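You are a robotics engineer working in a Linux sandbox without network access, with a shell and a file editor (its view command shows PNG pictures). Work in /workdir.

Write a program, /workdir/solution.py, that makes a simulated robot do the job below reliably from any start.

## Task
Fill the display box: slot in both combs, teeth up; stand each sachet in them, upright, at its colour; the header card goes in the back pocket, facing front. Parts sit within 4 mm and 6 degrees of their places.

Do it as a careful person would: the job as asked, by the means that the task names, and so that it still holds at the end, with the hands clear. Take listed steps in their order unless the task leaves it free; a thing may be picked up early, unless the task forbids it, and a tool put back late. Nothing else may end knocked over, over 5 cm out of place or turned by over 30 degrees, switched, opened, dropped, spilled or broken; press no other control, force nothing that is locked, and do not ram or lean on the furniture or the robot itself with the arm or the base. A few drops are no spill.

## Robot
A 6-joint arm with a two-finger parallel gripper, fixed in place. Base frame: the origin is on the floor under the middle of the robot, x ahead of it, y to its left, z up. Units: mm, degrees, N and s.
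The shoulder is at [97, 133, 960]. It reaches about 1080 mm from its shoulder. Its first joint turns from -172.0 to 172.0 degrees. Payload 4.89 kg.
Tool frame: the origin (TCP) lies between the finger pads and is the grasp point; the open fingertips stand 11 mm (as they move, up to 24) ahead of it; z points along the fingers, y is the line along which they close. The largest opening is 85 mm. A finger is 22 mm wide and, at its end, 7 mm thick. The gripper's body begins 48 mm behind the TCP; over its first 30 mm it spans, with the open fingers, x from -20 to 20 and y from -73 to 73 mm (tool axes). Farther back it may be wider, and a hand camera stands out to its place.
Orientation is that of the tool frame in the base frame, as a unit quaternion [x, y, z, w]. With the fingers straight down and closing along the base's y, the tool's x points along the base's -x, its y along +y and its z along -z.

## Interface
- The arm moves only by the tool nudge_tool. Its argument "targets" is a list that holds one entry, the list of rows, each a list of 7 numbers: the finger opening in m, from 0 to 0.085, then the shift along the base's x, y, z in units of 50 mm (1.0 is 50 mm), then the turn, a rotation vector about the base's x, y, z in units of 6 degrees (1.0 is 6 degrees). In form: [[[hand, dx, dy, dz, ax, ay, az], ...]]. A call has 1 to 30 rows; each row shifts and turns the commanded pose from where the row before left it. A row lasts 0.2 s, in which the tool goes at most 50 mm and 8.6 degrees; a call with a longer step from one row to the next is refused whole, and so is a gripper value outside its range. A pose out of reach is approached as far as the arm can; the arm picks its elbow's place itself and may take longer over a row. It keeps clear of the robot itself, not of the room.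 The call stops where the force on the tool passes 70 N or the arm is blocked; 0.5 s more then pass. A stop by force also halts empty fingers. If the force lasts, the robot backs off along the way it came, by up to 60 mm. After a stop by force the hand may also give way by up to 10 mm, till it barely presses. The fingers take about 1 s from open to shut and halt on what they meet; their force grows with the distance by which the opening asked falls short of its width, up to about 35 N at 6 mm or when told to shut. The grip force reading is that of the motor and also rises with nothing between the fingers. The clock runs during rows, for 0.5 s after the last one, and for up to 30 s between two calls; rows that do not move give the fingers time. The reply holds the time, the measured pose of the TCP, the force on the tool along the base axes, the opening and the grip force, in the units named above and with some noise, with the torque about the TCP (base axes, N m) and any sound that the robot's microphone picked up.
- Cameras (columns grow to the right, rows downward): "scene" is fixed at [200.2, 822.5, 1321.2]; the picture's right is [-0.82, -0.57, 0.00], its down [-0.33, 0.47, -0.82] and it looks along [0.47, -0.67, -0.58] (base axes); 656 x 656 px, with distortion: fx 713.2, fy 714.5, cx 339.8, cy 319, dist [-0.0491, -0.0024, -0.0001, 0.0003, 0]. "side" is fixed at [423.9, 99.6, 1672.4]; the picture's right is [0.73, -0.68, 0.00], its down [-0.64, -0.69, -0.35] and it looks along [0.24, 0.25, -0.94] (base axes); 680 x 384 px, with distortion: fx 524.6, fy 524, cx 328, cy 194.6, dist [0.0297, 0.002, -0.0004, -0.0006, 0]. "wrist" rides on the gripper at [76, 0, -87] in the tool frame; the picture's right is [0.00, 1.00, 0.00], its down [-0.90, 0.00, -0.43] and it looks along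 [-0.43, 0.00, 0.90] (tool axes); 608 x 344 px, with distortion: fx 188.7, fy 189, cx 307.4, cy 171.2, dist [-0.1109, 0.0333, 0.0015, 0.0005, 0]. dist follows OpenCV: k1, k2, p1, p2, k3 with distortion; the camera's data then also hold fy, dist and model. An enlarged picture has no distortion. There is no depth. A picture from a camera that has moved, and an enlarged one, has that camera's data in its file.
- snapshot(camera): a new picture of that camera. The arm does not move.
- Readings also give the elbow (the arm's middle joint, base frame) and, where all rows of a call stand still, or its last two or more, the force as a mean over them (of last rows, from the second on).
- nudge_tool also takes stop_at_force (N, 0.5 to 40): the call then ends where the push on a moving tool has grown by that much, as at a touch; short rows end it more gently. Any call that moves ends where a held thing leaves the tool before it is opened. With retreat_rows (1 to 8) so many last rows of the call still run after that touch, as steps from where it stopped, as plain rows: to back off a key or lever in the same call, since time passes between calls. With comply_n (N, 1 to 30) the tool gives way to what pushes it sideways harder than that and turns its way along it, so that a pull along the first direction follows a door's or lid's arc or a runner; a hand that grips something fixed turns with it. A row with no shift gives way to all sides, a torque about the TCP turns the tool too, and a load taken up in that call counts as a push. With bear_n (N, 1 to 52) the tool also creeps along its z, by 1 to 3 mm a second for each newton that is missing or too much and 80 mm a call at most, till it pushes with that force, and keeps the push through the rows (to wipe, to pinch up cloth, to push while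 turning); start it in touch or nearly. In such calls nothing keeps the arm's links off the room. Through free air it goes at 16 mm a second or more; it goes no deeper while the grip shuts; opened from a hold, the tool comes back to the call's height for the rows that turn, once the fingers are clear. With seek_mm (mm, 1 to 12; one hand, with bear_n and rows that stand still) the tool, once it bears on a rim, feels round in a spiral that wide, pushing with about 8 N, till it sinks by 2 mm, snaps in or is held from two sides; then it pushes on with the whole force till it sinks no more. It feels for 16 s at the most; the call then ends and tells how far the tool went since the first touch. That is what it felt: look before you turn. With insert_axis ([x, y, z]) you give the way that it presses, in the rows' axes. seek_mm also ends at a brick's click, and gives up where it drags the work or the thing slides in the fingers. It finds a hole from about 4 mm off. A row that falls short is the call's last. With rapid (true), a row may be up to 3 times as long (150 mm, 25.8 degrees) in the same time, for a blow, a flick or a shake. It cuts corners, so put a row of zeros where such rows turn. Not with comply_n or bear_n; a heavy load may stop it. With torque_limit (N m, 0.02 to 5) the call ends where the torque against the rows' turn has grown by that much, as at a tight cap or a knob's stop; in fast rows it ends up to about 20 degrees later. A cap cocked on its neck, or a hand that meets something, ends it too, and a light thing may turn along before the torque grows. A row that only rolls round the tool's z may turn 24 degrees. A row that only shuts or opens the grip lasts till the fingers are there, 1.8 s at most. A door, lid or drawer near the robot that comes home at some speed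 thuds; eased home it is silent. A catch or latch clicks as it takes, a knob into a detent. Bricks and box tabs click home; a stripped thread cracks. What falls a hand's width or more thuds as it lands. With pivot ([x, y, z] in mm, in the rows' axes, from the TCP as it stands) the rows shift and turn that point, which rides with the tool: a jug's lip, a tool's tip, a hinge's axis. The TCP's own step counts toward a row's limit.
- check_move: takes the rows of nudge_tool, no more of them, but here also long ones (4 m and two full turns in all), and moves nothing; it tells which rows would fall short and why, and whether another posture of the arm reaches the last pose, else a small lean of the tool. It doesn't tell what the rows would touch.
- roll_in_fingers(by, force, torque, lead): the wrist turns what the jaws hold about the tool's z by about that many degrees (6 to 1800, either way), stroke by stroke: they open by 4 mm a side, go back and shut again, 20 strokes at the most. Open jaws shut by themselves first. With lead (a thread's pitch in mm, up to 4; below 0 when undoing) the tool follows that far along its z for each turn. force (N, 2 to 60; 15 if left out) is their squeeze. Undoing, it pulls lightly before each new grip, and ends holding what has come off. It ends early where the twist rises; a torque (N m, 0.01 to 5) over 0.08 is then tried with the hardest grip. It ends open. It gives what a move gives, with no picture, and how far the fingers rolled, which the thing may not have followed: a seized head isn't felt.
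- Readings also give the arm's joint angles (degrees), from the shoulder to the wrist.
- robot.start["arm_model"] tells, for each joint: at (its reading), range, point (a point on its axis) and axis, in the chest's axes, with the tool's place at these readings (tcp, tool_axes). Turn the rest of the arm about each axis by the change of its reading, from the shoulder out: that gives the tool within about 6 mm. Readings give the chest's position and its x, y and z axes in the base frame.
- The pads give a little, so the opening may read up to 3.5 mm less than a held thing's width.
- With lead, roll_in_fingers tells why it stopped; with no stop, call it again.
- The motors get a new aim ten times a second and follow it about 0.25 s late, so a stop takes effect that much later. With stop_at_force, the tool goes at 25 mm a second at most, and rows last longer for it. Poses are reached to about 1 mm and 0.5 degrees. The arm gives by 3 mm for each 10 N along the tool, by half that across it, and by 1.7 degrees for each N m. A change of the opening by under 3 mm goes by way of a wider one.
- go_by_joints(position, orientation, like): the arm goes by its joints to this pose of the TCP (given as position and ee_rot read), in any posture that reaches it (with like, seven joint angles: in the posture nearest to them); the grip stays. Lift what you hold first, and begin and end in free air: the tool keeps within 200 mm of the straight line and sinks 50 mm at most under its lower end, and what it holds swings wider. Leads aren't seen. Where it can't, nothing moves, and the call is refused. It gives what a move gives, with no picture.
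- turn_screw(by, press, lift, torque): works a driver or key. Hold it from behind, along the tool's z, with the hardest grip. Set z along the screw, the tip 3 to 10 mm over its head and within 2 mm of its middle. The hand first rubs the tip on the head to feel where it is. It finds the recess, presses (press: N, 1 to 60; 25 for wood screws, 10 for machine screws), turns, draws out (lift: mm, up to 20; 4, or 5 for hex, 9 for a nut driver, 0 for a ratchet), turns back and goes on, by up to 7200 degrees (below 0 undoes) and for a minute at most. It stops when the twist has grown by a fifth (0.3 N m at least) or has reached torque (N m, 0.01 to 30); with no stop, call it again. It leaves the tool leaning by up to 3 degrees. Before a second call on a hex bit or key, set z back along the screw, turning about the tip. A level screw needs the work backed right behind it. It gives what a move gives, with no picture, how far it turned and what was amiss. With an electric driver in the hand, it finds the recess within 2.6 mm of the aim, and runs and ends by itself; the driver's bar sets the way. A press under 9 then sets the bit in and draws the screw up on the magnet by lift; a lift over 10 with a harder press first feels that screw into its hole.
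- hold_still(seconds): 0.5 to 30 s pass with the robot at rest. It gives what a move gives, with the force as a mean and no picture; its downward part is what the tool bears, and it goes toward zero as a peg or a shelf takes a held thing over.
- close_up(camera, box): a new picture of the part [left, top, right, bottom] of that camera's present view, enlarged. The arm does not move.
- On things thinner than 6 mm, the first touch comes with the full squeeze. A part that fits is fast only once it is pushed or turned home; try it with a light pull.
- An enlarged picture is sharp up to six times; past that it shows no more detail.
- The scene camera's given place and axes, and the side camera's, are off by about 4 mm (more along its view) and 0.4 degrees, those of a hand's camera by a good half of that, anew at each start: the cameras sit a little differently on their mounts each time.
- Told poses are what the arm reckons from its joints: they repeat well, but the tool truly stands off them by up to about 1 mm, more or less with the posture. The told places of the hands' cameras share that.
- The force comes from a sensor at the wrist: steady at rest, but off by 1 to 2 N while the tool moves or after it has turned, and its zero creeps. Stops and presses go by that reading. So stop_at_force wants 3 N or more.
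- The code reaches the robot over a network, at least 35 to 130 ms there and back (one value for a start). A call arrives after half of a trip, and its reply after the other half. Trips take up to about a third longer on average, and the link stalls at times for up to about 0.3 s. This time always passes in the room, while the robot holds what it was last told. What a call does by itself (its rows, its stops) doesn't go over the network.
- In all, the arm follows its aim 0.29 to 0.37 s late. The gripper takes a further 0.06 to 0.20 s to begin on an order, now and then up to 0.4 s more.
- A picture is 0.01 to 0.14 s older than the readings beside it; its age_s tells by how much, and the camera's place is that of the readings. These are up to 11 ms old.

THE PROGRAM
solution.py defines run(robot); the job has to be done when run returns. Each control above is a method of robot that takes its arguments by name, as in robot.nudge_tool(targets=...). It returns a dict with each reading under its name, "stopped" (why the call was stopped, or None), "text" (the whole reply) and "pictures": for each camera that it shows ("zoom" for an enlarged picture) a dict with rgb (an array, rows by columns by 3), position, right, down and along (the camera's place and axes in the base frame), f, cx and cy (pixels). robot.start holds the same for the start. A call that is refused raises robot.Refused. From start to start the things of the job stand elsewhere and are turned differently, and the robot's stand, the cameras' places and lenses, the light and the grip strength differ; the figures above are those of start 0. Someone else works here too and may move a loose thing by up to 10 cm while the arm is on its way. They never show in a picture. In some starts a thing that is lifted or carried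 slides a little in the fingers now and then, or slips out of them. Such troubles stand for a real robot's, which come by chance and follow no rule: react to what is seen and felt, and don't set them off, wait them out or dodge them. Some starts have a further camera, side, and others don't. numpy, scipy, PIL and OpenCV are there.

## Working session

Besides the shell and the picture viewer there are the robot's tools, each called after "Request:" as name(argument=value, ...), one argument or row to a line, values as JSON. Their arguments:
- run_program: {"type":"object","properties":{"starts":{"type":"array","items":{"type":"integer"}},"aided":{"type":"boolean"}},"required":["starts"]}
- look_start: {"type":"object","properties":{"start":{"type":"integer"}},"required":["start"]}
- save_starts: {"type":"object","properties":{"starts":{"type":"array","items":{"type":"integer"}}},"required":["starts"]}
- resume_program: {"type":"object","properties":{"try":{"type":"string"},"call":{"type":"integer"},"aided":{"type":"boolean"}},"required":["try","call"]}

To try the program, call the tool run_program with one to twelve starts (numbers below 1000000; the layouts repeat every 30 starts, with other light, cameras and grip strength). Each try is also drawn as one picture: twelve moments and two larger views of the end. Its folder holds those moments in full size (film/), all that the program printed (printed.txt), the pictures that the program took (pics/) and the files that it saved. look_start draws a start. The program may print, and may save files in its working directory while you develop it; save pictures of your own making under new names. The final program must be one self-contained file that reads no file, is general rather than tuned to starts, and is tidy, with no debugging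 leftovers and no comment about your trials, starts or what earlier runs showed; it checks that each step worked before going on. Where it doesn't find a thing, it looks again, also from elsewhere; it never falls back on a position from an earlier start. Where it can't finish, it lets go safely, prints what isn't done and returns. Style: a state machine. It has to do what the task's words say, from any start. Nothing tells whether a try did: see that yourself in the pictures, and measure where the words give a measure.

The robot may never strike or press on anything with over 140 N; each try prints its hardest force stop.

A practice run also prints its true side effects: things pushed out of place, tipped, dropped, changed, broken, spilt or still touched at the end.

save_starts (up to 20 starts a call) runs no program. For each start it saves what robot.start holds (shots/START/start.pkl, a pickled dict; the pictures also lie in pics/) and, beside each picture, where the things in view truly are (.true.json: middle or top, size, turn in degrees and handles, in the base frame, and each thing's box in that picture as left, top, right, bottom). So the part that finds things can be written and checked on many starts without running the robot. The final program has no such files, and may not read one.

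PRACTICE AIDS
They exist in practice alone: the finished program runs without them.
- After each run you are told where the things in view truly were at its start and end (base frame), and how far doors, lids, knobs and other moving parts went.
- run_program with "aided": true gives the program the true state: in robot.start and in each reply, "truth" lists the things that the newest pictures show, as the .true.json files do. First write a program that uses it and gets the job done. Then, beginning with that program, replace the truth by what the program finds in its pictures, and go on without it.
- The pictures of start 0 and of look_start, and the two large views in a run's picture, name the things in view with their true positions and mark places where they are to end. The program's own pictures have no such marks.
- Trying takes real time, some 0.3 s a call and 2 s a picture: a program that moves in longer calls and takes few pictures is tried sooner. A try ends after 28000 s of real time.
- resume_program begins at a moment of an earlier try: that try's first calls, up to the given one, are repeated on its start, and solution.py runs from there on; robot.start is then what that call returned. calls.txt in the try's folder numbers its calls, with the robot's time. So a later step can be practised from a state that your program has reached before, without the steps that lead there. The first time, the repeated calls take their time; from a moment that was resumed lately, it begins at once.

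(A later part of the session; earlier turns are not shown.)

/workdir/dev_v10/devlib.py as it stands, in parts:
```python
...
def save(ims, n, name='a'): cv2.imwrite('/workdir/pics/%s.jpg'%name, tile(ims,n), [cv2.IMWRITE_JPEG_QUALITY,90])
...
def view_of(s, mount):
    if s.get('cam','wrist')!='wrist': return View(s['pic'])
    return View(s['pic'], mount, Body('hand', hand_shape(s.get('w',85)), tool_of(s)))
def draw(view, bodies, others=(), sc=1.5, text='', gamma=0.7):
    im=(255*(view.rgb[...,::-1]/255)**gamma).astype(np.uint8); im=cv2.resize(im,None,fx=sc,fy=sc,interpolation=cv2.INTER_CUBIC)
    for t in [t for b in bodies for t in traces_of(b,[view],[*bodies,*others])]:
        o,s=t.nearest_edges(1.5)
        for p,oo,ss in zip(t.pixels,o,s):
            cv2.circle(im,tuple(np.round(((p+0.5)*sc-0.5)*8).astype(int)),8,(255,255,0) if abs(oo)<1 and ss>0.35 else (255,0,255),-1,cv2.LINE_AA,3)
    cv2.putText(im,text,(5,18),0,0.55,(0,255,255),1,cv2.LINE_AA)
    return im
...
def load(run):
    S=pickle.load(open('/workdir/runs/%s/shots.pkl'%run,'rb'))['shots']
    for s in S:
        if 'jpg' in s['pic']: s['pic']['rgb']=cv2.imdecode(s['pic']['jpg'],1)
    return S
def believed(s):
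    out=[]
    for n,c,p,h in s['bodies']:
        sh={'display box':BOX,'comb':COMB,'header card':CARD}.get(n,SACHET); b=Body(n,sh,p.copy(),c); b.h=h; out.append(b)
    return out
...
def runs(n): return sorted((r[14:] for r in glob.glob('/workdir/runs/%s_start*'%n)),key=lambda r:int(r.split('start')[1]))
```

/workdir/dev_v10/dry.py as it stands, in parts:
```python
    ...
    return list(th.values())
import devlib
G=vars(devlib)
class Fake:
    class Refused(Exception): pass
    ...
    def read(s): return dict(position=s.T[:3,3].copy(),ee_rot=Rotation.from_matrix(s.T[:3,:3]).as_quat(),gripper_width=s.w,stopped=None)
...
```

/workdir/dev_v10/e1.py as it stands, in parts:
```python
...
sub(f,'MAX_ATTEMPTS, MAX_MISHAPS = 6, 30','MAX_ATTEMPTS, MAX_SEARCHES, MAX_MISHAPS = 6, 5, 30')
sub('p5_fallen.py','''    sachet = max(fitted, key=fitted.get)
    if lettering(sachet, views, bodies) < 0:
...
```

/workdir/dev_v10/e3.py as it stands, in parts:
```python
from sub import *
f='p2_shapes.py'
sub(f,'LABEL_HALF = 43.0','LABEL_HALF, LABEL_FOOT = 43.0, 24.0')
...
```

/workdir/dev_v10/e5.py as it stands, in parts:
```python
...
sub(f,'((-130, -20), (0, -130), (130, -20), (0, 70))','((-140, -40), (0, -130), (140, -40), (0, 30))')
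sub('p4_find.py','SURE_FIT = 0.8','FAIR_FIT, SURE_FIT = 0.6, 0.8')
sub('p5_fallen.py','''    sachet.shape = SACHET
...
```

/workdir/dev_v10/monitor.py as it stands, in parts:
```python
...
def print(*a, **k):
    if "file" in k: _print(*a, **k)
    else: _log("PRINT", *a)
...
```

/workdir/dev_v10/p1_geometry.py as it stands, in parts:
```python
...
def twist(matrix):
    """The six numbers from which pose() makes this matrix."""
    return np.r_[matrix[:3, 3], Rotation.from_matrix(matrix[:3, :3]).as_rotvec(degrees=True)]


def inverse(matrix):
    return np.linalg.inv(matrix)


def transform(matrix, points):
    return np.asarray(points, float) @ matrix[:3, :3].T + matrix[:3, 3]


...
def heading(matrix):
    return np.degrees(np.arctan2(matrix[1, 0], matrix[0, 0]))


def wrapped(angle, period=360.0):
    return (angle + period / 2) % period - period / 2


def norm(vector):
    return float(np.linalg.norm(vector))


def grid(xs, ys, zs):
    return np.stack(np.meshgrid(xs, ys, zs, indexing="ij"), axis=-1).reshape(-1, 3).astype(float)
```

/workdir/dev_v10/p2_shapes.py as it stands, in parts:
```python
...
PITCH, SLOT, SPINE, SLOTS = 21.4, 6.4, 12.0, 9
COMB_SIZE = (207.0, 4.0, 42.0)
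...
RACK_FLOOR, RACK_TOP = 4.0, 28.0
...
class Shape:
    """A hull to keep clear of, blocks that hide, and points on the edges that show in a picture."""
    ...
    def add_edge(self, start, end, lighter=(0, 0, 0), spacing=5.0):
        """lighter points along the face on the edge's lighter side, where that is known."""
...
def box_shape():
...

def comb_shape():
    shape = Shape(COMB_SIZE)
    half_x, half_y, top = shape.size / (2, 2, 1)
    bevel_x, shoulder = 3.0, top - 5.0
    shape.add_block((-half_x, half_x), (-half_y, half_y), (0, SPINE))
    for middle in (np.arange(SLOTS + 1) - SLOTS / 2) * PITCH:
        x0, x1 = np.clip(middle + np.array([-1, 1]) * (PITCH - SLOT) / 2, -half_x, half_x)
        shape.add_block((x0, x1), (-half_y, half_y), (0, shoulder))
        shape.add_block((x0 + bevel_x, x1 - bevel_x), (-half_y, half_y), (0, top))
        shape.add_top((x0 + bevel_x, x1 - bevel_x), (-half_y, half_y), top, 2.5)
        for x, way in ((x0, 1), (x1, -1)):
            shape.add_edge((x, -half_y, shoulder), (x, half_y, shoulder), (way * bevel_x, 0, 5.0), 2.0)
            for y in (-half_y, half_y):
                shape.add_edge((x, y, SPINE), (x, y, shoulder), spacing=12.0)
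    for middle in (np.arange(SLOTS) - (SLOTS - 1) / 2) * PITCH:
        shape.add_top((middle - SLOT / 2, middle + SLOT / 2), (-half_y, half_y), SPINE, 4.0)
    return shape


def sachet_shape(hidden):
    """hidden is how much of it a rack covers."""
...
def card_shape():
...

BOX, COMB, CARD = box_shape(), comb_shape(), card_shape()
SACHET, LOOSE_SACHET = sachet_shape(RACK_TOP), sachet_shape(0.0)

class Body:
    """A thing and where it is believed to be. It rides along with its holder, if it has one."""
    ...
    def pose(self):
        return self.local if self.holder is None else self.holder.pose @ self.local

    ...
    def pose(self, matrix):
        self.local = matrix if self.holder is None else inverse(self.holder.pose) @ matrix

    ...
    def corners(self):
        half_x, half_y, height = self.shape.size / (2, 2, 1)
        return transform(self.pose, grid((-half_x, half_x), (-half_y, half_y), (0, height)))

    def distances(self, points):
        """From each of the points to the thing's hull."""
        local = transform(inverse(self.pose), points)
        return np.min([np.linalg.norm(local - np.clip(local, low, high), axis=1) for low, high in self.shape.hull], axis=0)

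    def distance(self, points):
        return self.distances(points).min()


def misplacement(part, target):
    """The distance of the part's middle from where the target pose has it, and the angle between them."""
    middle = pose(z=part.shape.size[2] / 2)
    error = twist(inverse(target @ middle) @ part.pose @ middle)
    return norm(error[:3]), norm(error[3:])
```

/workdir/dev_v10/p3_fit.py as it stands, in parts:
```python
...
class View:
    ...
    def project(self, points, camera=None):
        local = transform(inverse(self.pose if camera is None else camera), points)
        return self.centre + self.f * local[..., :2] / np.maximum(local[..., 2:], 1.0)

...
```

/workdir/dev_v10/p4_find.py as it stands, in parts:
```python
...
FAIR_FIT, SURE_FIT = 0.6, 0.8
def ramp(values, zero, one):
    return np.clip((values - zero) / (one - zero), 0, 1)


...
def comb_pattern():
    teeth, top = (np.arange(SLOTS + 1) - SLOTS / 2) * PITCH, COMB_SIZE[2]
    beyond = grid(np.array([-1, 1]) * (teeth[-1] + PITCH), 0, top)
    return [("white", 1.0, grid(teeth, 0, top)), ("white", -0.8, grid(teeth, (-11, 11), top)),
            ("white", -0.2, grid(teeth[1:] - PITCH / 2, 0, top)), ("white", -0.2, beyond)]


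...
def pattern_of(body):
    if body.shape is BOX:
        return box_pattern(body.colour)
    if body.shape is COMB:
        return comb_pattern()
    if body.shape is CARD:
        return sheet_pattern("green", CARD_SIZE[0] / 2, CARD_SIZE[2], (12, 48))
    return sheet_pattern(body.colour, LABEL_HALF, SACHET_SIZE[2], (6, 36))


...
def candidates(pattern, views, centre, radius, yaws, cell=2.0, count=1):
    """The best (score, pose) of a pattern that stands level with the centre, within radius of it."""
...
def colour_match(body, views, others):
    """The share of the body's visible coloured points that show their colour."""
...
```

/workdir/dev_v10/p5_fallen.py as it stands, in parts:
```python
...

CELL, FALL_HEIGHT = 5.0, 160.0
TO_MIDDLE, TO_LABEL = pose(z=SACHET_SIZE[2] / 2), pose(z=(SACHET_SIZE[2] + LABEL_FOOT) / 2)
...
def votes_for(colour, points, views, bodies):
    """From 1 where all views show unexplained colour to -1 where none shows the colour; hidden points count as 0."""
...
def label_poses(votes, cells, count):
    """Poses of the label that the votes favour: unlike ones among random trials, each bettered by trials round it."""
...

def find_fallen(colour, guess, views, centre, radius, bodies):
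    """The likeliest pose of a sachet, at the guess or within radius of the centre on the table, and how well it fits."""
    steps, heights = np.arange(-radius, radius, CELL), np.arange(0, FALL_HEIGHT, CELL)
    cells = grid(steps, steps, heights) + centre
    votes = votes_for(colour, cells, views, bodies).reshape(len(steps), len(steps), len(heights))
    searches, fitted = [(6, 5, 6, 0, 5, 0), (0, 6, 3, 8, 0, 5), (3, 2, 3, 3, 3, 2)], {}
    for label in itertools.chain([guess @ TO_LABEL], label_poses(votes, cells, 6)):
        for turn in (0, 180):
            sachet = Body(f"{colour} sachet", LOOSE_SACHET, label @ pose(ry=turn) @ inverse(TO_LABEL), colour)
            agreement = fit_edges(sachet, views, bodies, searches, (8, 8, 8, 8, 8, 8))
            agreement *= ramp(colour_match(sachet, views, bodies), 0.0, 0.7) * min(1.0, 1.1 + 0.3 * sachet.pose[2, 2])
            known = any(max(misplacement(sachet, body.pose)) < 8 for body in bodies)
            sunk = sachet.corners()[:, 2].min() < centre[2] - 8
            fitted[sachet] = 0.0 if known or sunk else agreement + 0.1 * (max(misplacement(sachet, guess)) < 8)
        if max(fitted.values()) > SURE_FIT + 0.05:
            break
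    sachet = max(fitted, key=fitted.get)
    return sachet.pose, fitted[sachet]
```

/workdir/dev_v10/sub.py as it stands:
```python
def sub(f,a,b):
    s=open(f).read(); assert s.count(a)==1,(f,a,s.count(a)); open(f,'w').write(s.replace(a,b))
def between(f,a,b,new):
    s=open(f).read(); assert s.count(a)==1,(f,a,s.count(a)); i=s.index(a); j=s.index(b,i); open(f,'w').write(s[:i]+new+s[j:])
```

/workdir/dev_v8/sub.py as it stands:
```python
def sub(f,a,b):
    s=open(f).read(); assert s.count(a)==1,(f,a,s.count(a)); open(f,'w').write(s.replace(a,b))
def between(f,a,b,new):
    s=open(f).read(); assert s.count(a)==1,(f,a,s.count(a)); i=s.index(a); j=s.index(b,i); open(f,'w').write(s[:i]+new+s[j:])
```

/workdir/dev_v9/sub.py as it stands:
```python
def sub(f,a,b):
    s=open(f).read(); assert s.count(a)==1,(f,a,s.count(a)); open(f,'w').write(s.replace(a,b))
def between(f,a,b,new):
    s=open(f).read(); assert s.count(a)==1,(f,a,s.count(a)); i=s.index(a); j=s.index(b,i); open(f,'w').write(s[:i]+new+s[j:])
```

View /workdir/pics/a.jpg

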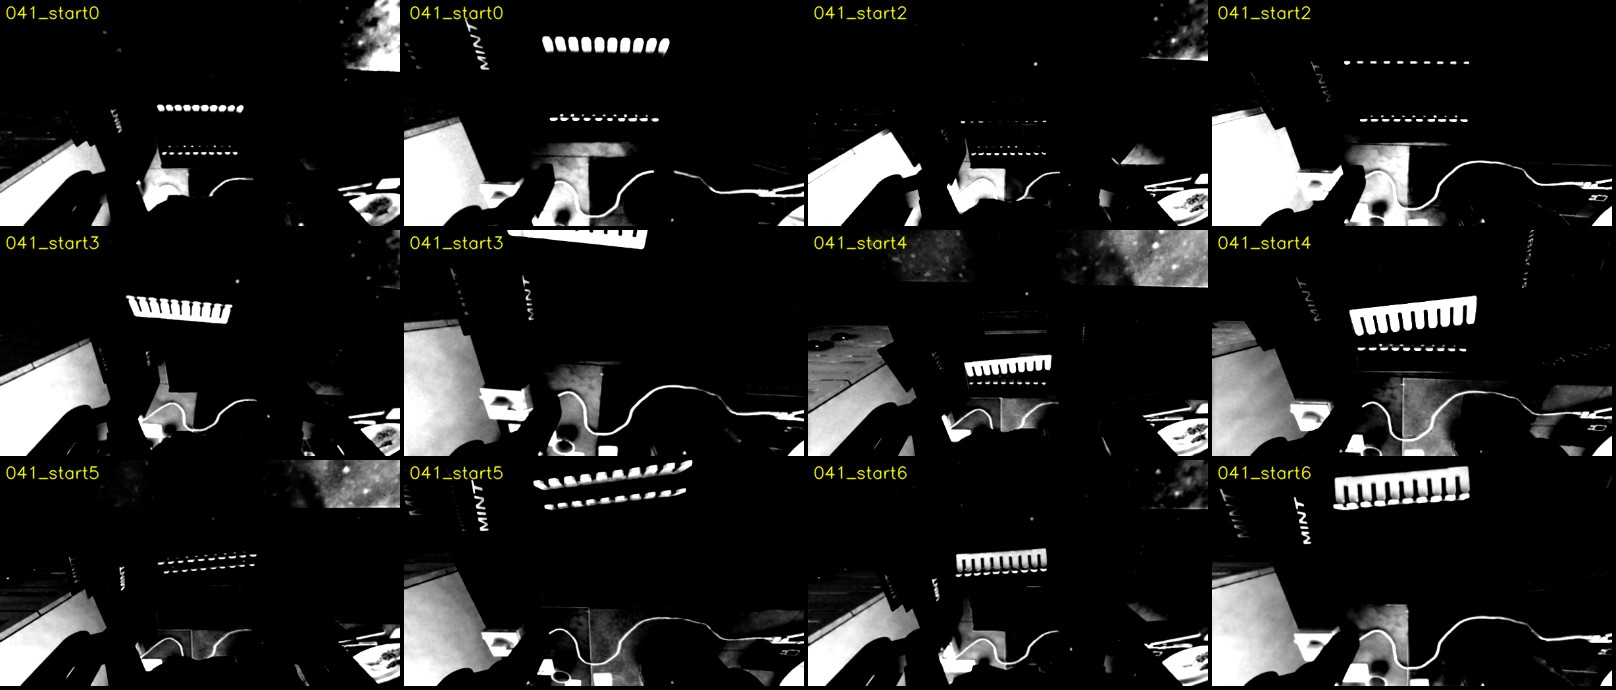

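```bash
cd /workdir/dev; cat > e20.py <<'E'
from sub import *
sub('p2_shapes.py','def comb_shape():\n    shape = Shape(COMB_SIZE)','def comb_shape(loose):\n    """A loose comb also shows its foot, and may show a face."""\n    shape = Shape(COMB_SIZE)')
sub('p2_shapes.py','''                shape.add_edge((x, y, SPINE), (x, y, shoulder), spacing=12.0)
''','''                shape.add_edge((x, y, SPINE), (x, y, shoulder), spacing=6.0 if loose else 12.0)
''')
sub('p2_shapes.py','''(-half_y, half_y), SPINE, 4.0)
    return shape''','''(-half_y, half_y), SPINE, 4.0)
    for y in (-half_y, half_y) * loose:
        shape.add_edge((-half_x, y, 0), (half_x, y, 0), Z)
    return shape''')
sub('p2_shapes.py','''BOX, COMB, CARD = box_shape(), comb_shape(), card_shape()
SACHET, LOOSE_SACHET = sachet_shape(RACK_TOP), sachet_shape(0.0)''','''BOX, COMB, SACHET, CARD = box_shape(), comb_shape(False), sachet_shape(RACK_TOP), card_shape()
LOOSE = {COMB: comb_shape(True), SACHET: sachet_shape(0.0)}''')
sub('p4_find.py','''    if body.shape is COMB:
        return comb_pattern()''','''    if body.shape in (COMB, LOOSE[COMB]):
        return comb_pattern()''')
between('p5_fallen.py','def find_fallen(','    sachet = max(fitted','''def sachet_guesses(sachet, views, centre, radius, bodies):
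    """Where it is believed, then where the votes have its label; each either way up."""
    steps, heights = np.arange(-radius, radius, CELL), np.arange(0, FALL_HEIGHT, CELL)
    cells = grid(steps, steps, heights) + centre
    votes = votes_for(sachet.colour, cells, views, bodies).reshape(len(steps), len(steps), len(heights))
    for label in itertools.chain([sachet.pose @ TO_LABEL], label_poses(votes, cells, 6)):
        yield [label @ pose(ry=turn) @ inverse(TO_LABEL) for turn in (0, 180)]


def comb_guesses(comb, views, centre, radius, bodies):
    """Where the views show a row of teeth that is not that of the other comb; each rolled about the tips."""
    tips, yaws = pose(z=COMB_SIZE[2]), heading(comb.pose) + np.arange(-45, 46, 2.0)
    rows = [row for height in np.arange(-40, 50, 4)
            for row in candidates(comb_pattern(), views, centre + height * Z, radius, yaws, count=3)]
    taken = [body.pose for body in bodies if body.shape is COMB]
    for _, matrix in sorted(rows, key=lambda row: -row[0])[:ROWS]:
        if all(np.abs(twist(inverse(other @ tips) @ matrix @ tips))[[0, 1, 2, 5]].max() > 7 for other in taken):
            taken.append(matrix)
            yield [matrix @ tips @ pose(rx=roll) @ inverse(tips) for roll in np.arange(-90, 91, 30)]


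def find_fallen(part, views, centre, radius, bodies):
    """The likeliest pose of a comb or a sachet within radius of the centre on the table, and how well it fits."""
    guesses, searches = FALLS[part.shape]
    fitted = {}
    for group in guesses(part, views, centre, radius, bodies):
        for guess in group:
            loose = Body(part.name, LOOSE[part.shape], guess, part.colour)
            agreement = fit_edges(loose, views, bodies, searches, (8, 8, 8, 8, 8, 8))
            agreement *= ramp(colour_match(loose, views, bodies), 0.0, 0.7) * min(1.0, 1.1 + 0.3 * loose.pose[2, 2])
            known = any(max(misplacement(loose, body.pose)) < 8 for body in bodies)
            sunk = loose.corners()[:, 2].min() < centre[2] - 8
            fitted[loose] = 0.0 if known or sunk else agreement + 0.1 * (max(misplacement(loose, part.pose)) < 8)
        if max(fitted.values()) > SURE_FIT + 0.05:
            break
    best = max(fitted, key=fitted.get, default=part)
    return best.pose, fitted.get(best, 0.0)

ROWS=15
FALLS = {SACHET: (sachet_guesses, [(6, 5, 6, 0, 5, 0), (0, 6, 3, 8, 0, 5), (3, 2, 3, 3, 3, 2)]),
         COMB: (comb_guesses, [(3, 4, 4, 0, 3, 1.5), (0, 3, 3, 16, 0, 0), (2, 2, 2, 4, 1, 1)])}
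@@@''')
s=open('p5_fallen.py').read(); open('p5_fallen.py','w').write(s[:s.index('@@@')])
E
python3 e20.py; cat > t65.py <<'E'
from devlib import *
ims=[]
_f=fit_edges; LOG=[]
def fit_edges(b,*a):
    r=_f(b,*a); LOG.append((r,b.pose.copy())); return r
for run in [r for n in sys.argv[1].split(',') for r in runs(n)]:
    if len(sys.argv)>2 and run.split('start')[1] not in sys.argv[2:]: continue
    A=load(run); S=[s for s in A if s['tag'].startswith('seek')][:7]
    if not S: continue
    last=[s for s in A if any(b[3]=='arm' for b in s['bodies']) and s['call']<S[0]['call']][-1]
    guess=[b[2] for b in last['bodies'] if b[3]=='arm'][0]
    V=[view_of(s,s['mount']) for s in S[-4:]]; B=believed(S[-1])
    for b in B:
        if b.shape is COMB: b.colour='white'
    T=[t for s in S for t in s['truth'] if t['name']=='card comb' and all(norm(transform(b.pose,(0,0,21))-t['centre'])>6 for b in B if b.shape is COMB)]
    if not T: continue
    T=T[-1]; part=Body('comb',COMB,guess,'white'); t=time.time(); LOG.clear()
    centre=np.r_[T['centre'][0]-20,T['centre'][1]-20,B[0].pose[2,3]]
    m,a=find_fallen(part,V,centre,160,B); b=Body('c',LOOSE[COMB],m,'white')
    print(run,'agree %.2f'%a,'err',(transform(m,(0,0,21))-T['centre'])@B[0].pose[:3,:3],'yaw %.1f'%wrapped(heading(m)-T['yaw'],180),'tilt %.0f/%d'%(np.degrees(np.arccos(m[2,2])),T['tilt']),'t %.0f'%(time.time()-t),'n',len(LOG),np.round([l[0] for l in LOG[:7]],2))
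    ims.append(cv2.resize(draw(V[1],[b],B,sc=1.5,text=run,gamma=0.8)[:330,230:730],None,fx=1,fy=1))
save(ims,3)
E
python3 t65.py 041
```

```text
041_start0 agree 0.71 err [  3.2  112.24  11.47] yaw 0.8 tilt 1/58 t 12 n 0 []
041_start2 agree 0.71 err [ -9.99 100.05   5.87] yaw -0.0 tilt 15/0 t 9 n 0 []
041_start3 agree 0.53 err [ -3.   -27.07   1.2 ] yaw -0.1 tilt 11/63 t 13 n 0 []
041_start4 agree 0.83 err [ 0.83 -0.43  0.27] yaw 0.3 tilt 90/90 t 14 n 0 []
041_start5 agree 0.77 err [-27.08  22.7  -11.68] yaw 0.1 tilt 0/0 t 12 n 0 []
041_start6 agree 0.61 err [22.41 21.32  1.45] yaw -0.0 tilt 5/63 t 11 n 0 []
041_start7 agree 0.77 err [  5.55 103.99   4.79] yaw 2.6 tilt 0/0 t 15 n 0 []
041_start9 agree 0.78 err [ 0.38 72.85  0.72] yaw 1.4 tilt 1/0 t 13 n 0 []
041_start10 agree 0.78 err [-12.68 116.63  23.36] yaw -0.5 tilt 1/90 t 16 n 0 []
041_start11 agree 0.87 err [-1.18  0.47  0.88] yaw -0.3 tilt 89/90 t 13 n 0 []
041_start12 agree 0.83 err [0.31 0.65 0.52] yaw 0.0 tilt 0/0 t 16 n 0 []
041_start13 agree 0.78 err [ 0.12  0.08 -0.72] yaw -0.1 tilt 0/0 t 16 n 0 []
```

```bash
cd /workdir/dev; cat > e21.py <<'E'
from sub import *
between('p5_fallen.py','    taken = [body.pose for body in bodies if body.shape is COMB]','            yield [matrix @ tips','''    taken = [body.pose for body in bodies if body.shape is COMB]
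    for _, matrix in sorted(rows, key=lambda row: -row[0]):
        if len(taken) < MAX_ROWS and all(norm(transform(inverse(other), matrix[:3, 3]) * (0.1, 1, 0.5)) > 6 for other in taken):
            taken.append(matrix)
''')
sub('p5_fallen.py','known = any(max(misplacement(loose, body.pose)) < 8 for body in bodies)','known = any(body.distances(loose.corners()).max() < 10 for body in bodies if body.shape is part.shape)')
sub('p5_fallen.py','ROWS=15\n','\n')
sub('p5_fallen.py','CELL, FALL_HEIGHT = 5.0, 160.0','CELL, FALL_HEIGHT, MAX_ROWS = 5.0, 160.0, 5')
s=open('t65.py').read()
s=s.replace('_f=fit_edges; LOG=[]\n','import devlib\n_f=fit_edges; LOG=[]\n').replace('for run in [r','devlib.fit_edges=fit_edges\nfor run in [r').replace("    T=T[-1];","    T=T[0] if run.endswith('start3') and 0 else min(T,key=lambda t:-t['tilt']);")
s=s.replace("T=[t for s in S for t in s['truth'] if","T=[t for s in S[-4:] for t in s['truth'] if")
open('t65.py','w').write(s)
E
python3 e21.py; python3 t65.py 041
```

```text
041_start0 agree 0.65 err [-18.13 112.28  11.59] yaw 0.9 tilt 0/58 t 8 n 28 [0.48 0.5  0.29 0.27 0.2  0.19 0.17]
041_start2 agree 0.66 err [11.22 95.08  4.33] yaw 0.1 tilt 1/0 t 7 n 28 [0.22 0.38 0.39 0.72 0.21 0.21 0.22]
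041_start3 agree 0.32 err [-0.15 -1.19 -3.61] yaw -0.3 tilt 90/63 t 8 n 28 [0.11 0.11 0.08 0.05 0.13 0.26 0.23]
041_start4 agree 0.83 err [ 0.83 -0.43  0.27] yaw 0.3 tilt 90/90 t 7 n 28 [0.25 0.26 0.03 0.17 0.18 0.13 0.16]
041_start5 agree 0.76 err [-0.39 -0.43  0.25] yaw 0.1 tilt 0/0 t 8 n 28 [0.28 0.38 0.53 0.76 0.45 0.2  0.26]
041_start6 agree 0.61 err [22.4  21.36  1.43] yaw -0.0 tilt 5/63 t 8 n 28 [0.21 0.24 0.13 0.05 0.04 0.06 0.11]
041_start7 agree 0.76 err [0.37 0.61 0.8 ] yaw 0.3 tilt 0/0 t 8 n 28 [0.25 0.62 0.74 0.76 0.49 0.26 0.19]
041_start9 agree 0.74 err [0.89 0.47 1.03] yaw 0.5 tilt 1/0 t 7 n 28 [0.18 0.33 0.59 0.74 0.49 0.34 0.32]
041_start10 agree 0.72 err [  8.74 116.84  23.44] yaw -0.4 tilt 1/90 t 8 n 28 [0.19 0.18 0.29 0.07 0.1  0.07 0.11]
041_start11 agree 0.87 err [-1.18  0.47  0.88] yaw -0.3 tilt 89/90 t 6 n 21 [0.17 0.48 0.61 0.76 0.47 0.2  0.26]
041_start12 agree 0.83 err [0.3  0.65 0.52] yaw 0.0 tilt 0/0 t 8 n 28 [0.27 0.34 0.62 0.83 0.55 0.29 0.17]
041_start13 agree 0.78 err [ 0.12  0.08 -0.71] yaw -0.1 tilt 0/0 t 6 n 28 [0.13 0.43 0.58 0.78 0.4  0.11 0.14]
```

View /workdir/pics/a.jpg

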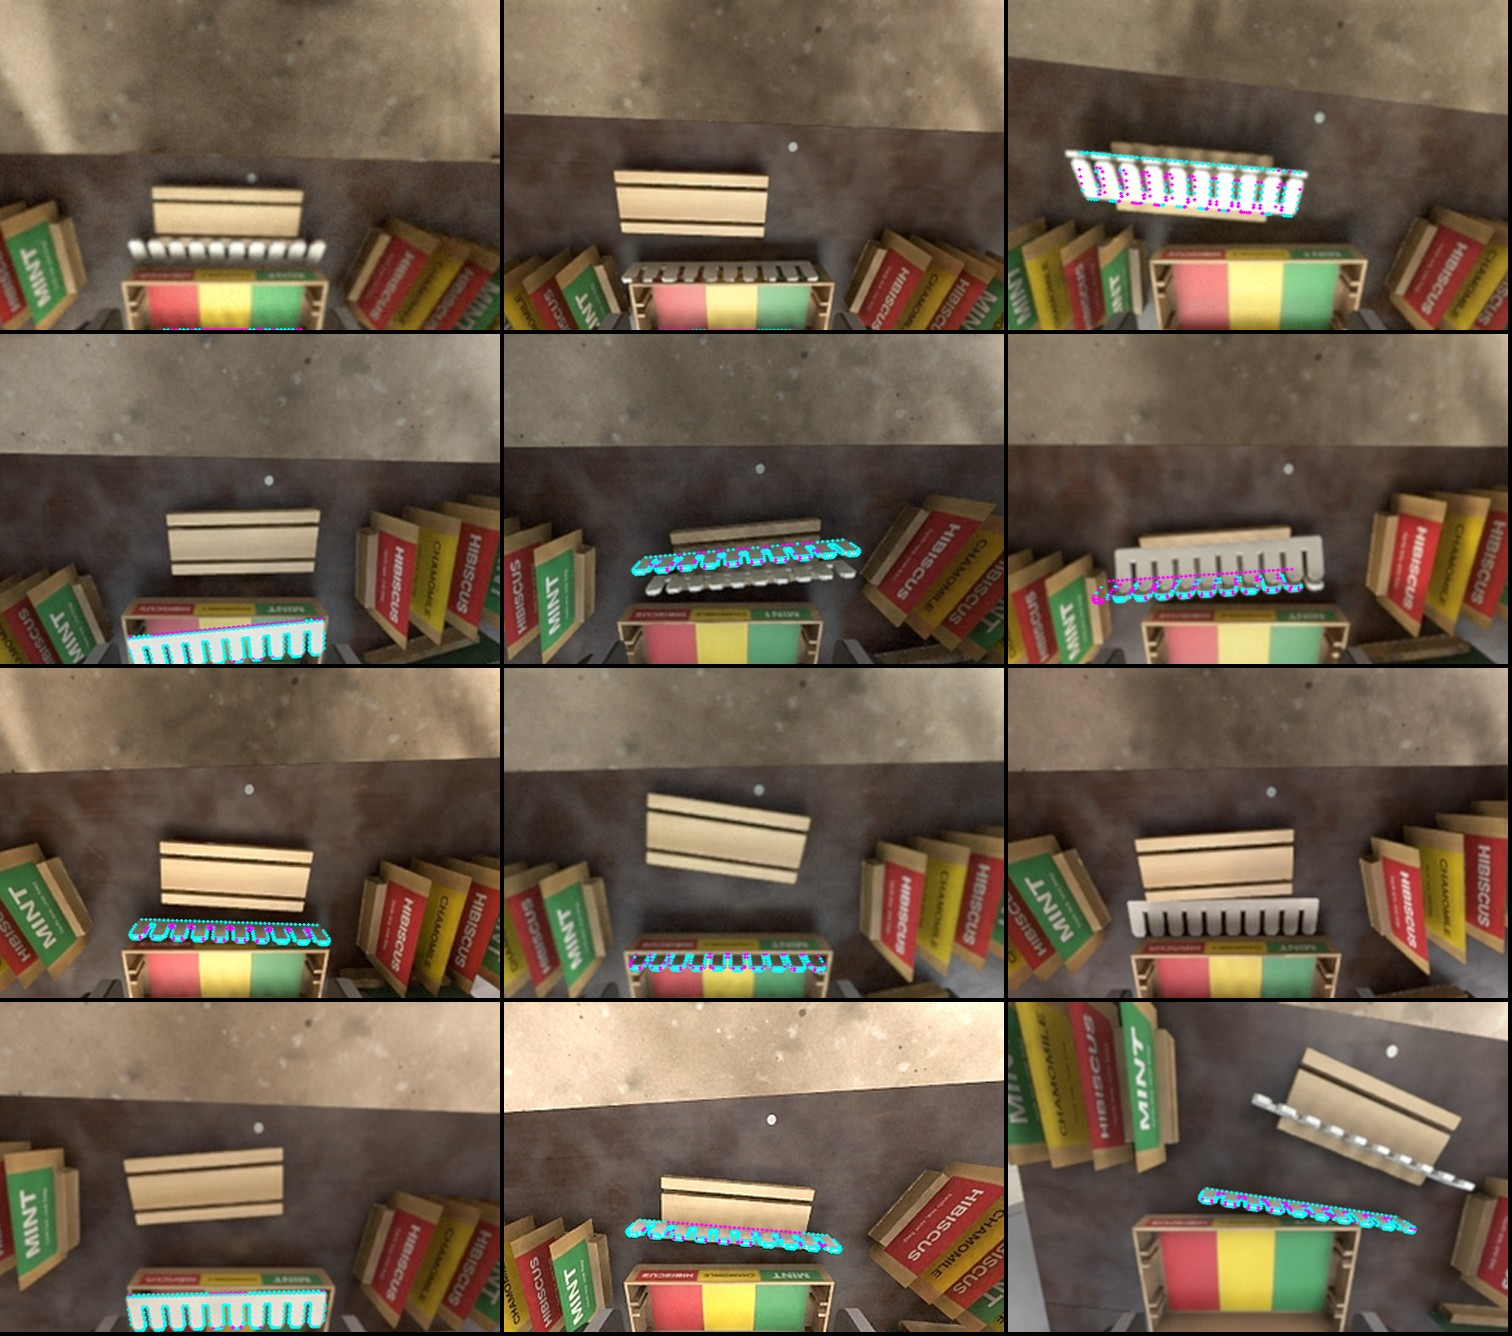

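```bash
cd /workdir/dev; cat > combcases.py <<'E'
from devlib import *
def cases(names, only=()):
  for run in [r for n in names.split(',') for r in runs(n)]:
    if only and run.split('start')[1] not in only: continue
    A=load(run); S=[s for s in A if s['tag'].startswith('seek')][:7]
    if not S: continue
    last=[s for s in A if any(b[3]=='arm' for b in s['bodies']) and s['call']<S[0]['call']][-1]
    guess=[b[2] for b in last['bodies'] if b[3]=='arm'][0]
    V=[view_of(s,s['mount']) for s in S[-4:]]; B=believed(S[-1])
    for b in B:
        if b.shape is COMB: b.colour='white'
    T=[t for s in S[-4:] for t in s['truth'] if t['name']=='card comb' and all(norm(transform(b.pose,(0,0,21))-t['centre'])>6 for b in B if b.shape is COMB)]
    if not T: continue
    T=T[-1]
    yield run,V,B,T,Body('comb',COMB,guess,'white'),np.r_[T['centre'][0]-20,T['centre'][1]-20,B[0].pose[2,3]]
E
cat > t66.py <<'E'
from combcases import *
ims=[]
for run,V,B,T,part,centre in cases('041',sys.argv[1:]):
    rows=[row for h in np.arange(-40,50,4) for row in candidates(comb_pattern(),V,centre+h*Z,160,heading(part.pose)+np.arange(-45,46,2.0),count=3)]
    rows=sorted(rows,key=lambda r:-r[0]); I=inverse(B[0].pose)
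    near=[(round(s,2),k,transform(I@m,(0,0,42)).round(0).tolist()) for k,(s,m) in enumerate(rows) if norm((transform(m,(0,0,42))-T['centre'])[:2])<30]
    print(run,'true',transform(I,T['centre']),T['tilt'],near[:4])
    print('   cams',[transform(I,v.pose[:3,3]).round(0).tolist() for v in V])
    for v in V:
        c=v.project(np.array(T['centre'])[None])[0]; im=(255*(v.rgb[...,::-1]/255)**0.7).astype(np.uint8); im=cv2.getRectSubPix(im,(240,90),tuple(map(float,c))); ims.append(cv2.resize(im,None,fx=1.6,fy=1.6,interpolation=cv2.INTER_CUBIC))
save(ims,4)
E
python3 t66.py 0 2 3 6 10
```

```text
041_start0 true [ -3.06 -86.15  13.57] 58 [(0.87, 3, [-3.0, -95.0, 22.0]), (0.84, 4, [-3.0, -95.0, 26.0]), (0.78, 7, [-0.0, -95.0, 18.0]), (0.75, 10, [-2.0, -96.0, 30.0])]
   cams [[-143.0, -118.0, 311.0], [-3.0, -208.0, 311.0], [138.0, -118.0, 310.0], [-2.0, -48.0, 311.0]]
041_start2 true [ 10.8  -68.82  19.53] 0 []
   cams [[-140.0, -120.0, 310.0], [1.0, -210.0, 310.0], [140.0, -121.0, 310.0], [1.0, -51.0, 310.0]]
041_start3 true [  64.56 -133.31   24.37] 63 [(0.66, 0, [55.0, -118.0, 26.0]), (0.64, 1, [76.0, -122.0, 26.0]), (0.62, 2, [62.0, -156.0, 46.0]), (0.6, 3, [56.0, -117.0, 22.0])]
   cams [[-124.0, -92.0, 308.0], [17.0, -182.0, 307.0], [156.0, -92.0, 308.0], [16.0, -22.0, 307.0]]
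041_start6 true [  27.31 -121.26   24.18] 63 [(0.77, 0, [30.0, -99.0, 42.0]), (0.76, 1, [29.0, -100.0, 46.0]), (0.68, 2, [29.0, -100.0, 50.0]), (0.66, 3, [30.0, -99.0, 38.0])]
   cams [[-130.0, -122.0, 306.0], [11.0, -212.0, 306.0], [151.0, -122.0, 306.0], [11.0, -53.0, 306.0]]
041_start10 true [ 12.82 -91.11   1.51] 90 [(0.68, 9, [21.0, -105.0, 2.0]), (0.67, 10, [6.0, -104.0, 2.0]), (0.67, 11, [24.0, -105.0, 6.0]), (0.67, 12, [2.0, -105.0, 6.0])]
   cams [[-139.0, -119.0, 305.0], [3.0, -210.0, 305.0], [142.0, -119.0, 305.0], [3.0, -50.0, 305.0]]
```

View /workdir/pics/a.jpg

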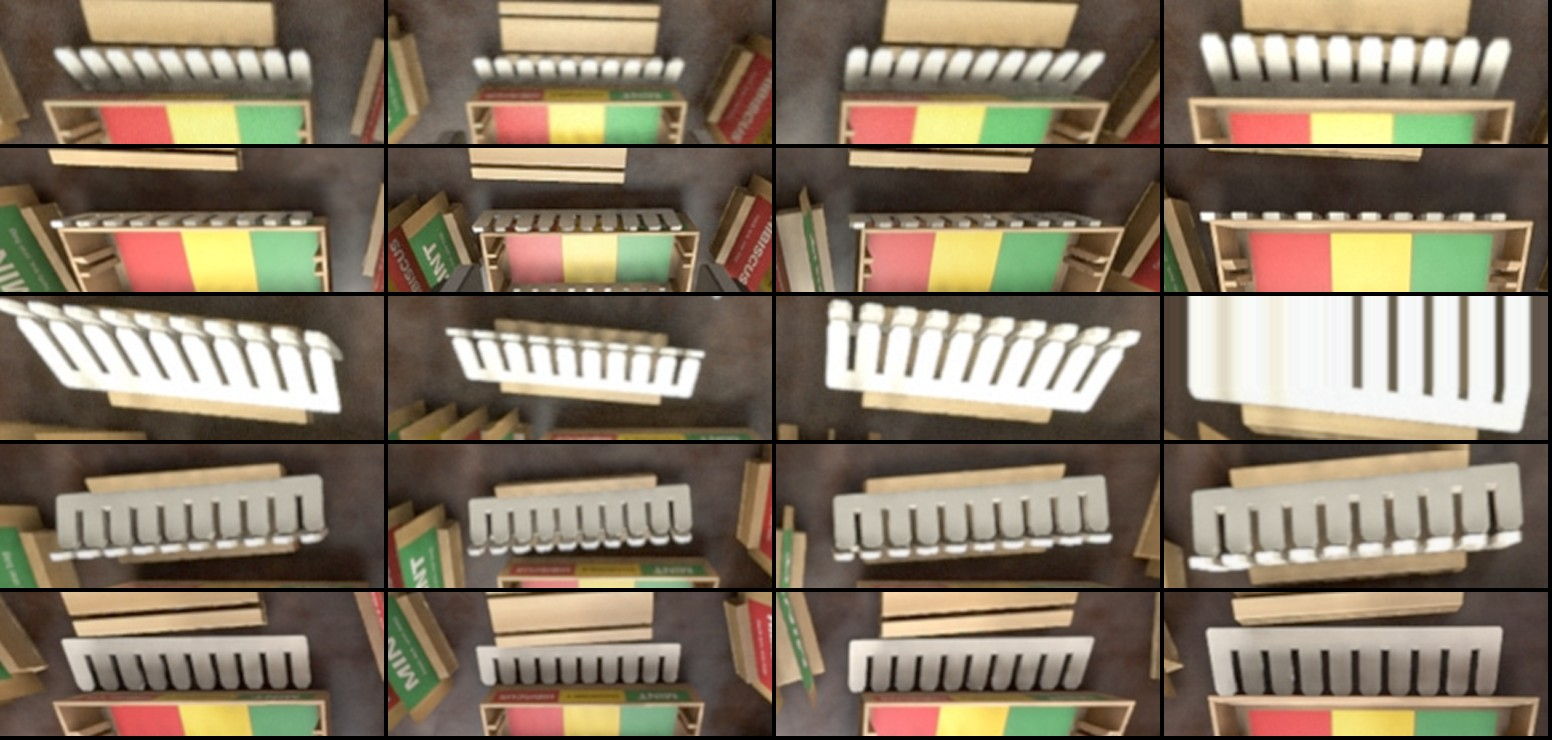

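```bash
cd /workdir/dev; cat > e22.py <<'E'
from sub import *
sub('p5_fallen.py','yaws, count=3)]','yaws, count=8)]')
sub('p5_fallen.py','pose(rx=roll) @ inverse(tips) for roll','pose(rx=roll) @ pose(z=-24) for roll')
sub('p5_fallen.py','[(3, 4, 4, 0, 3, 1.5), (0, 3, 3, 16, 0, 0), (2, 2, 2, 4, 1, 1)]','[(11, 4, 22, 0, 0, 1), (0, 8, 4, 16, 0, 0), (25, 0, 0, 0, 0, 0), (2, 2, 2, 4, 2, 1)]')
sub('p5_fallen.py','known = any(body.distances(loose.corners()).max() < 10 for body in bodies if body.shape is part.shape)','inner = transform(loose.pose, part.shape.size * grid((-0.3, 0.3), 0, (0.1, 0.9)))\n            known = any(body.distances(inner).max() < 8 for body in bodies if body.shape is part.shape)')
sub('p5_fallen.py','            agreement *= ramp(colour_match(loose, views, bodies), 0.0, 0.7) * min(','            if part.shape is SACHET:\n                agreement *= ramp(colour_match(loose, views, bodies), 0.0, 0.7) * min(')
sub('p5_fallen.py','MAX_ROWS = 5.0, 160.0, 5','MAX_ROWS = 5.0, 160.0, 8')
E
python3 e22.py; cat > t65.py <<'E'
from combcases import *
import devlib
ims=[]; _f=fit_edges; LOG=[]
def fe(b,*a):
    r=_f(b,*a); LOG.append((r,b.pose.copy())); return r
devlib.fit_edges=fe
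for run,V,B,T,part,centre in cases(sys.argv[1],sys.argv[2:]):
    t=time.time(); LOG.clear()
    m,a=find_fallen(part,V,centre,160,B); b=Body('c',LOOSE[COMB],m,'white')
    good=[(k,round(r,2)) for k,(r,p) in enumerate(LOG) if norm(transform(p,(0,0,21))-T['centre'])<3.5]
    bad=max([r for r,p in LOG if norm(transform(p,(0,0,21))-T['centre'])>25 and all(o.distance(transform(p,[(0,0,21)]))>8 for o in B if o.shape is COMB)],default=0)
    print(run,'agree %.2f'%a,'err',(transform(m,(0,0,21))-T['centre'])@B[0].pose[:3,:3],'yaw %.1f'%wrapped(heading(m)-T['yaw'],180),'tilt %.0f/%d'%(np.degrees(np.arccos(m[2,2])),T['tilt']),'t %.0f'%(time.time()-t),'n',len(LOG),good[:5],'bad %.2f'%bad,flush=True)
    c=V[1].project(np.array(T['centre'])[None])[0]*1.5
    ims.append(cv2.getRectSubPix(draw(V[1],[b],B,sc=1.5,gamma=0.8),(400,150),tuple(map(float,c))))
save(ims,3)
E
(python3 t65.py 041 0 2 3 4 5 6 > /tmp/a.txt &  python3 t65.py 041 7 9 10 11 12 13 > /tmp/b.txt; wait); cat /tmp/a.txt /tmp/b.txt
```

```text
041_start0 agree 0.56 err [-61.04 112.42  11.38] yaw 0.8 tilt 0/58 t 16 n 49 [(0, 0.49), (1, 0.5), (2, 0.5), (6, 0.53), (15, 0.5)] bad 0.52
041_start2 agree 0.77 err [ 1.69 -0.97  1.04] yaw -0.0 tilt 0/0 t 15 n 49 [(24, 0.77)] bad 0.48
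041_start3 agree 0.61 err [-0.12 -0.27  1.28] yaw -0.3 tilt 68/63 t 16 n 49 [(0, 0.56), (6, 0.53), (7, 0.56), (8, 0.55), (14, 0.53)] bad 0.39
041_start4 agree 0.83 err [ 0.82 -0.44  0.29] yaw 0.3 tilt 90/90 t 16 n 49 [(6, 0.82), (7, 0.41), (12, 0.83), (13, 0.82), (35, 0.41)] bad 0.62
041_start5 agree 0.76 err [-0.39 -0.43  0.26] yaw 0.1 tilt 0/0 t 19 n 49 [(3, 0.76), (45, 0.76)] bad 0.64
041_start6 agree 0.42 err [-42.01  23.43   2.1 ] yaw -0.0 tilt 14/63 t 18 n 49 [(40, 0.35), (41, 0.32), (47, 0.35), (48, 0.35)] bad 0.34
041_start7 agree 0.76 err [0.37 0.61 0.81] yaw 0.3 tilt 0/0 t 17 n 49 [(3, 0.76)] bad 0.61
041_start9 agree 0.74 err [0.88 0.47 1.02] yaw 0.5 tilt 1/0 t 17 n 49 [(3, 0.74), (17, 0.74), (18, 0.68)] bad 0.54
041_start10 agree 0.80 err [0.79 0.05 1.18] yaw -0.1 tilt 92/90 t 16 n 49 [(0, 0.36), (1, 0.37), (2, 0.23), (5, 0.79), (6, 0.8)] bad 0.65
041_start11 agree 0.86 err [-1.18  0.47  0.88] yaw -0.3 tilt 89/90 t 5 n 14 [(7, 0.41), (12, 0.86), (13, 0.86)] bad 0.62
041_start12 agree 0.83 err [0.3  0.65 0.52] yaw 0.0 tilt 0/0 t 18 n 49 [(3, 0.83), (10, 0.83), (17, 0.83)] bad 0.70
041_start13 agree 0.78 err [ 0.12  0.08 -0.69] yaw -0.1 tilt 0/0 t 15 n 49 [(3, 0.78), (4, 0.46), (24, 0.78), (25, 0.54), (45, 0.78)] bad 0.25
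```

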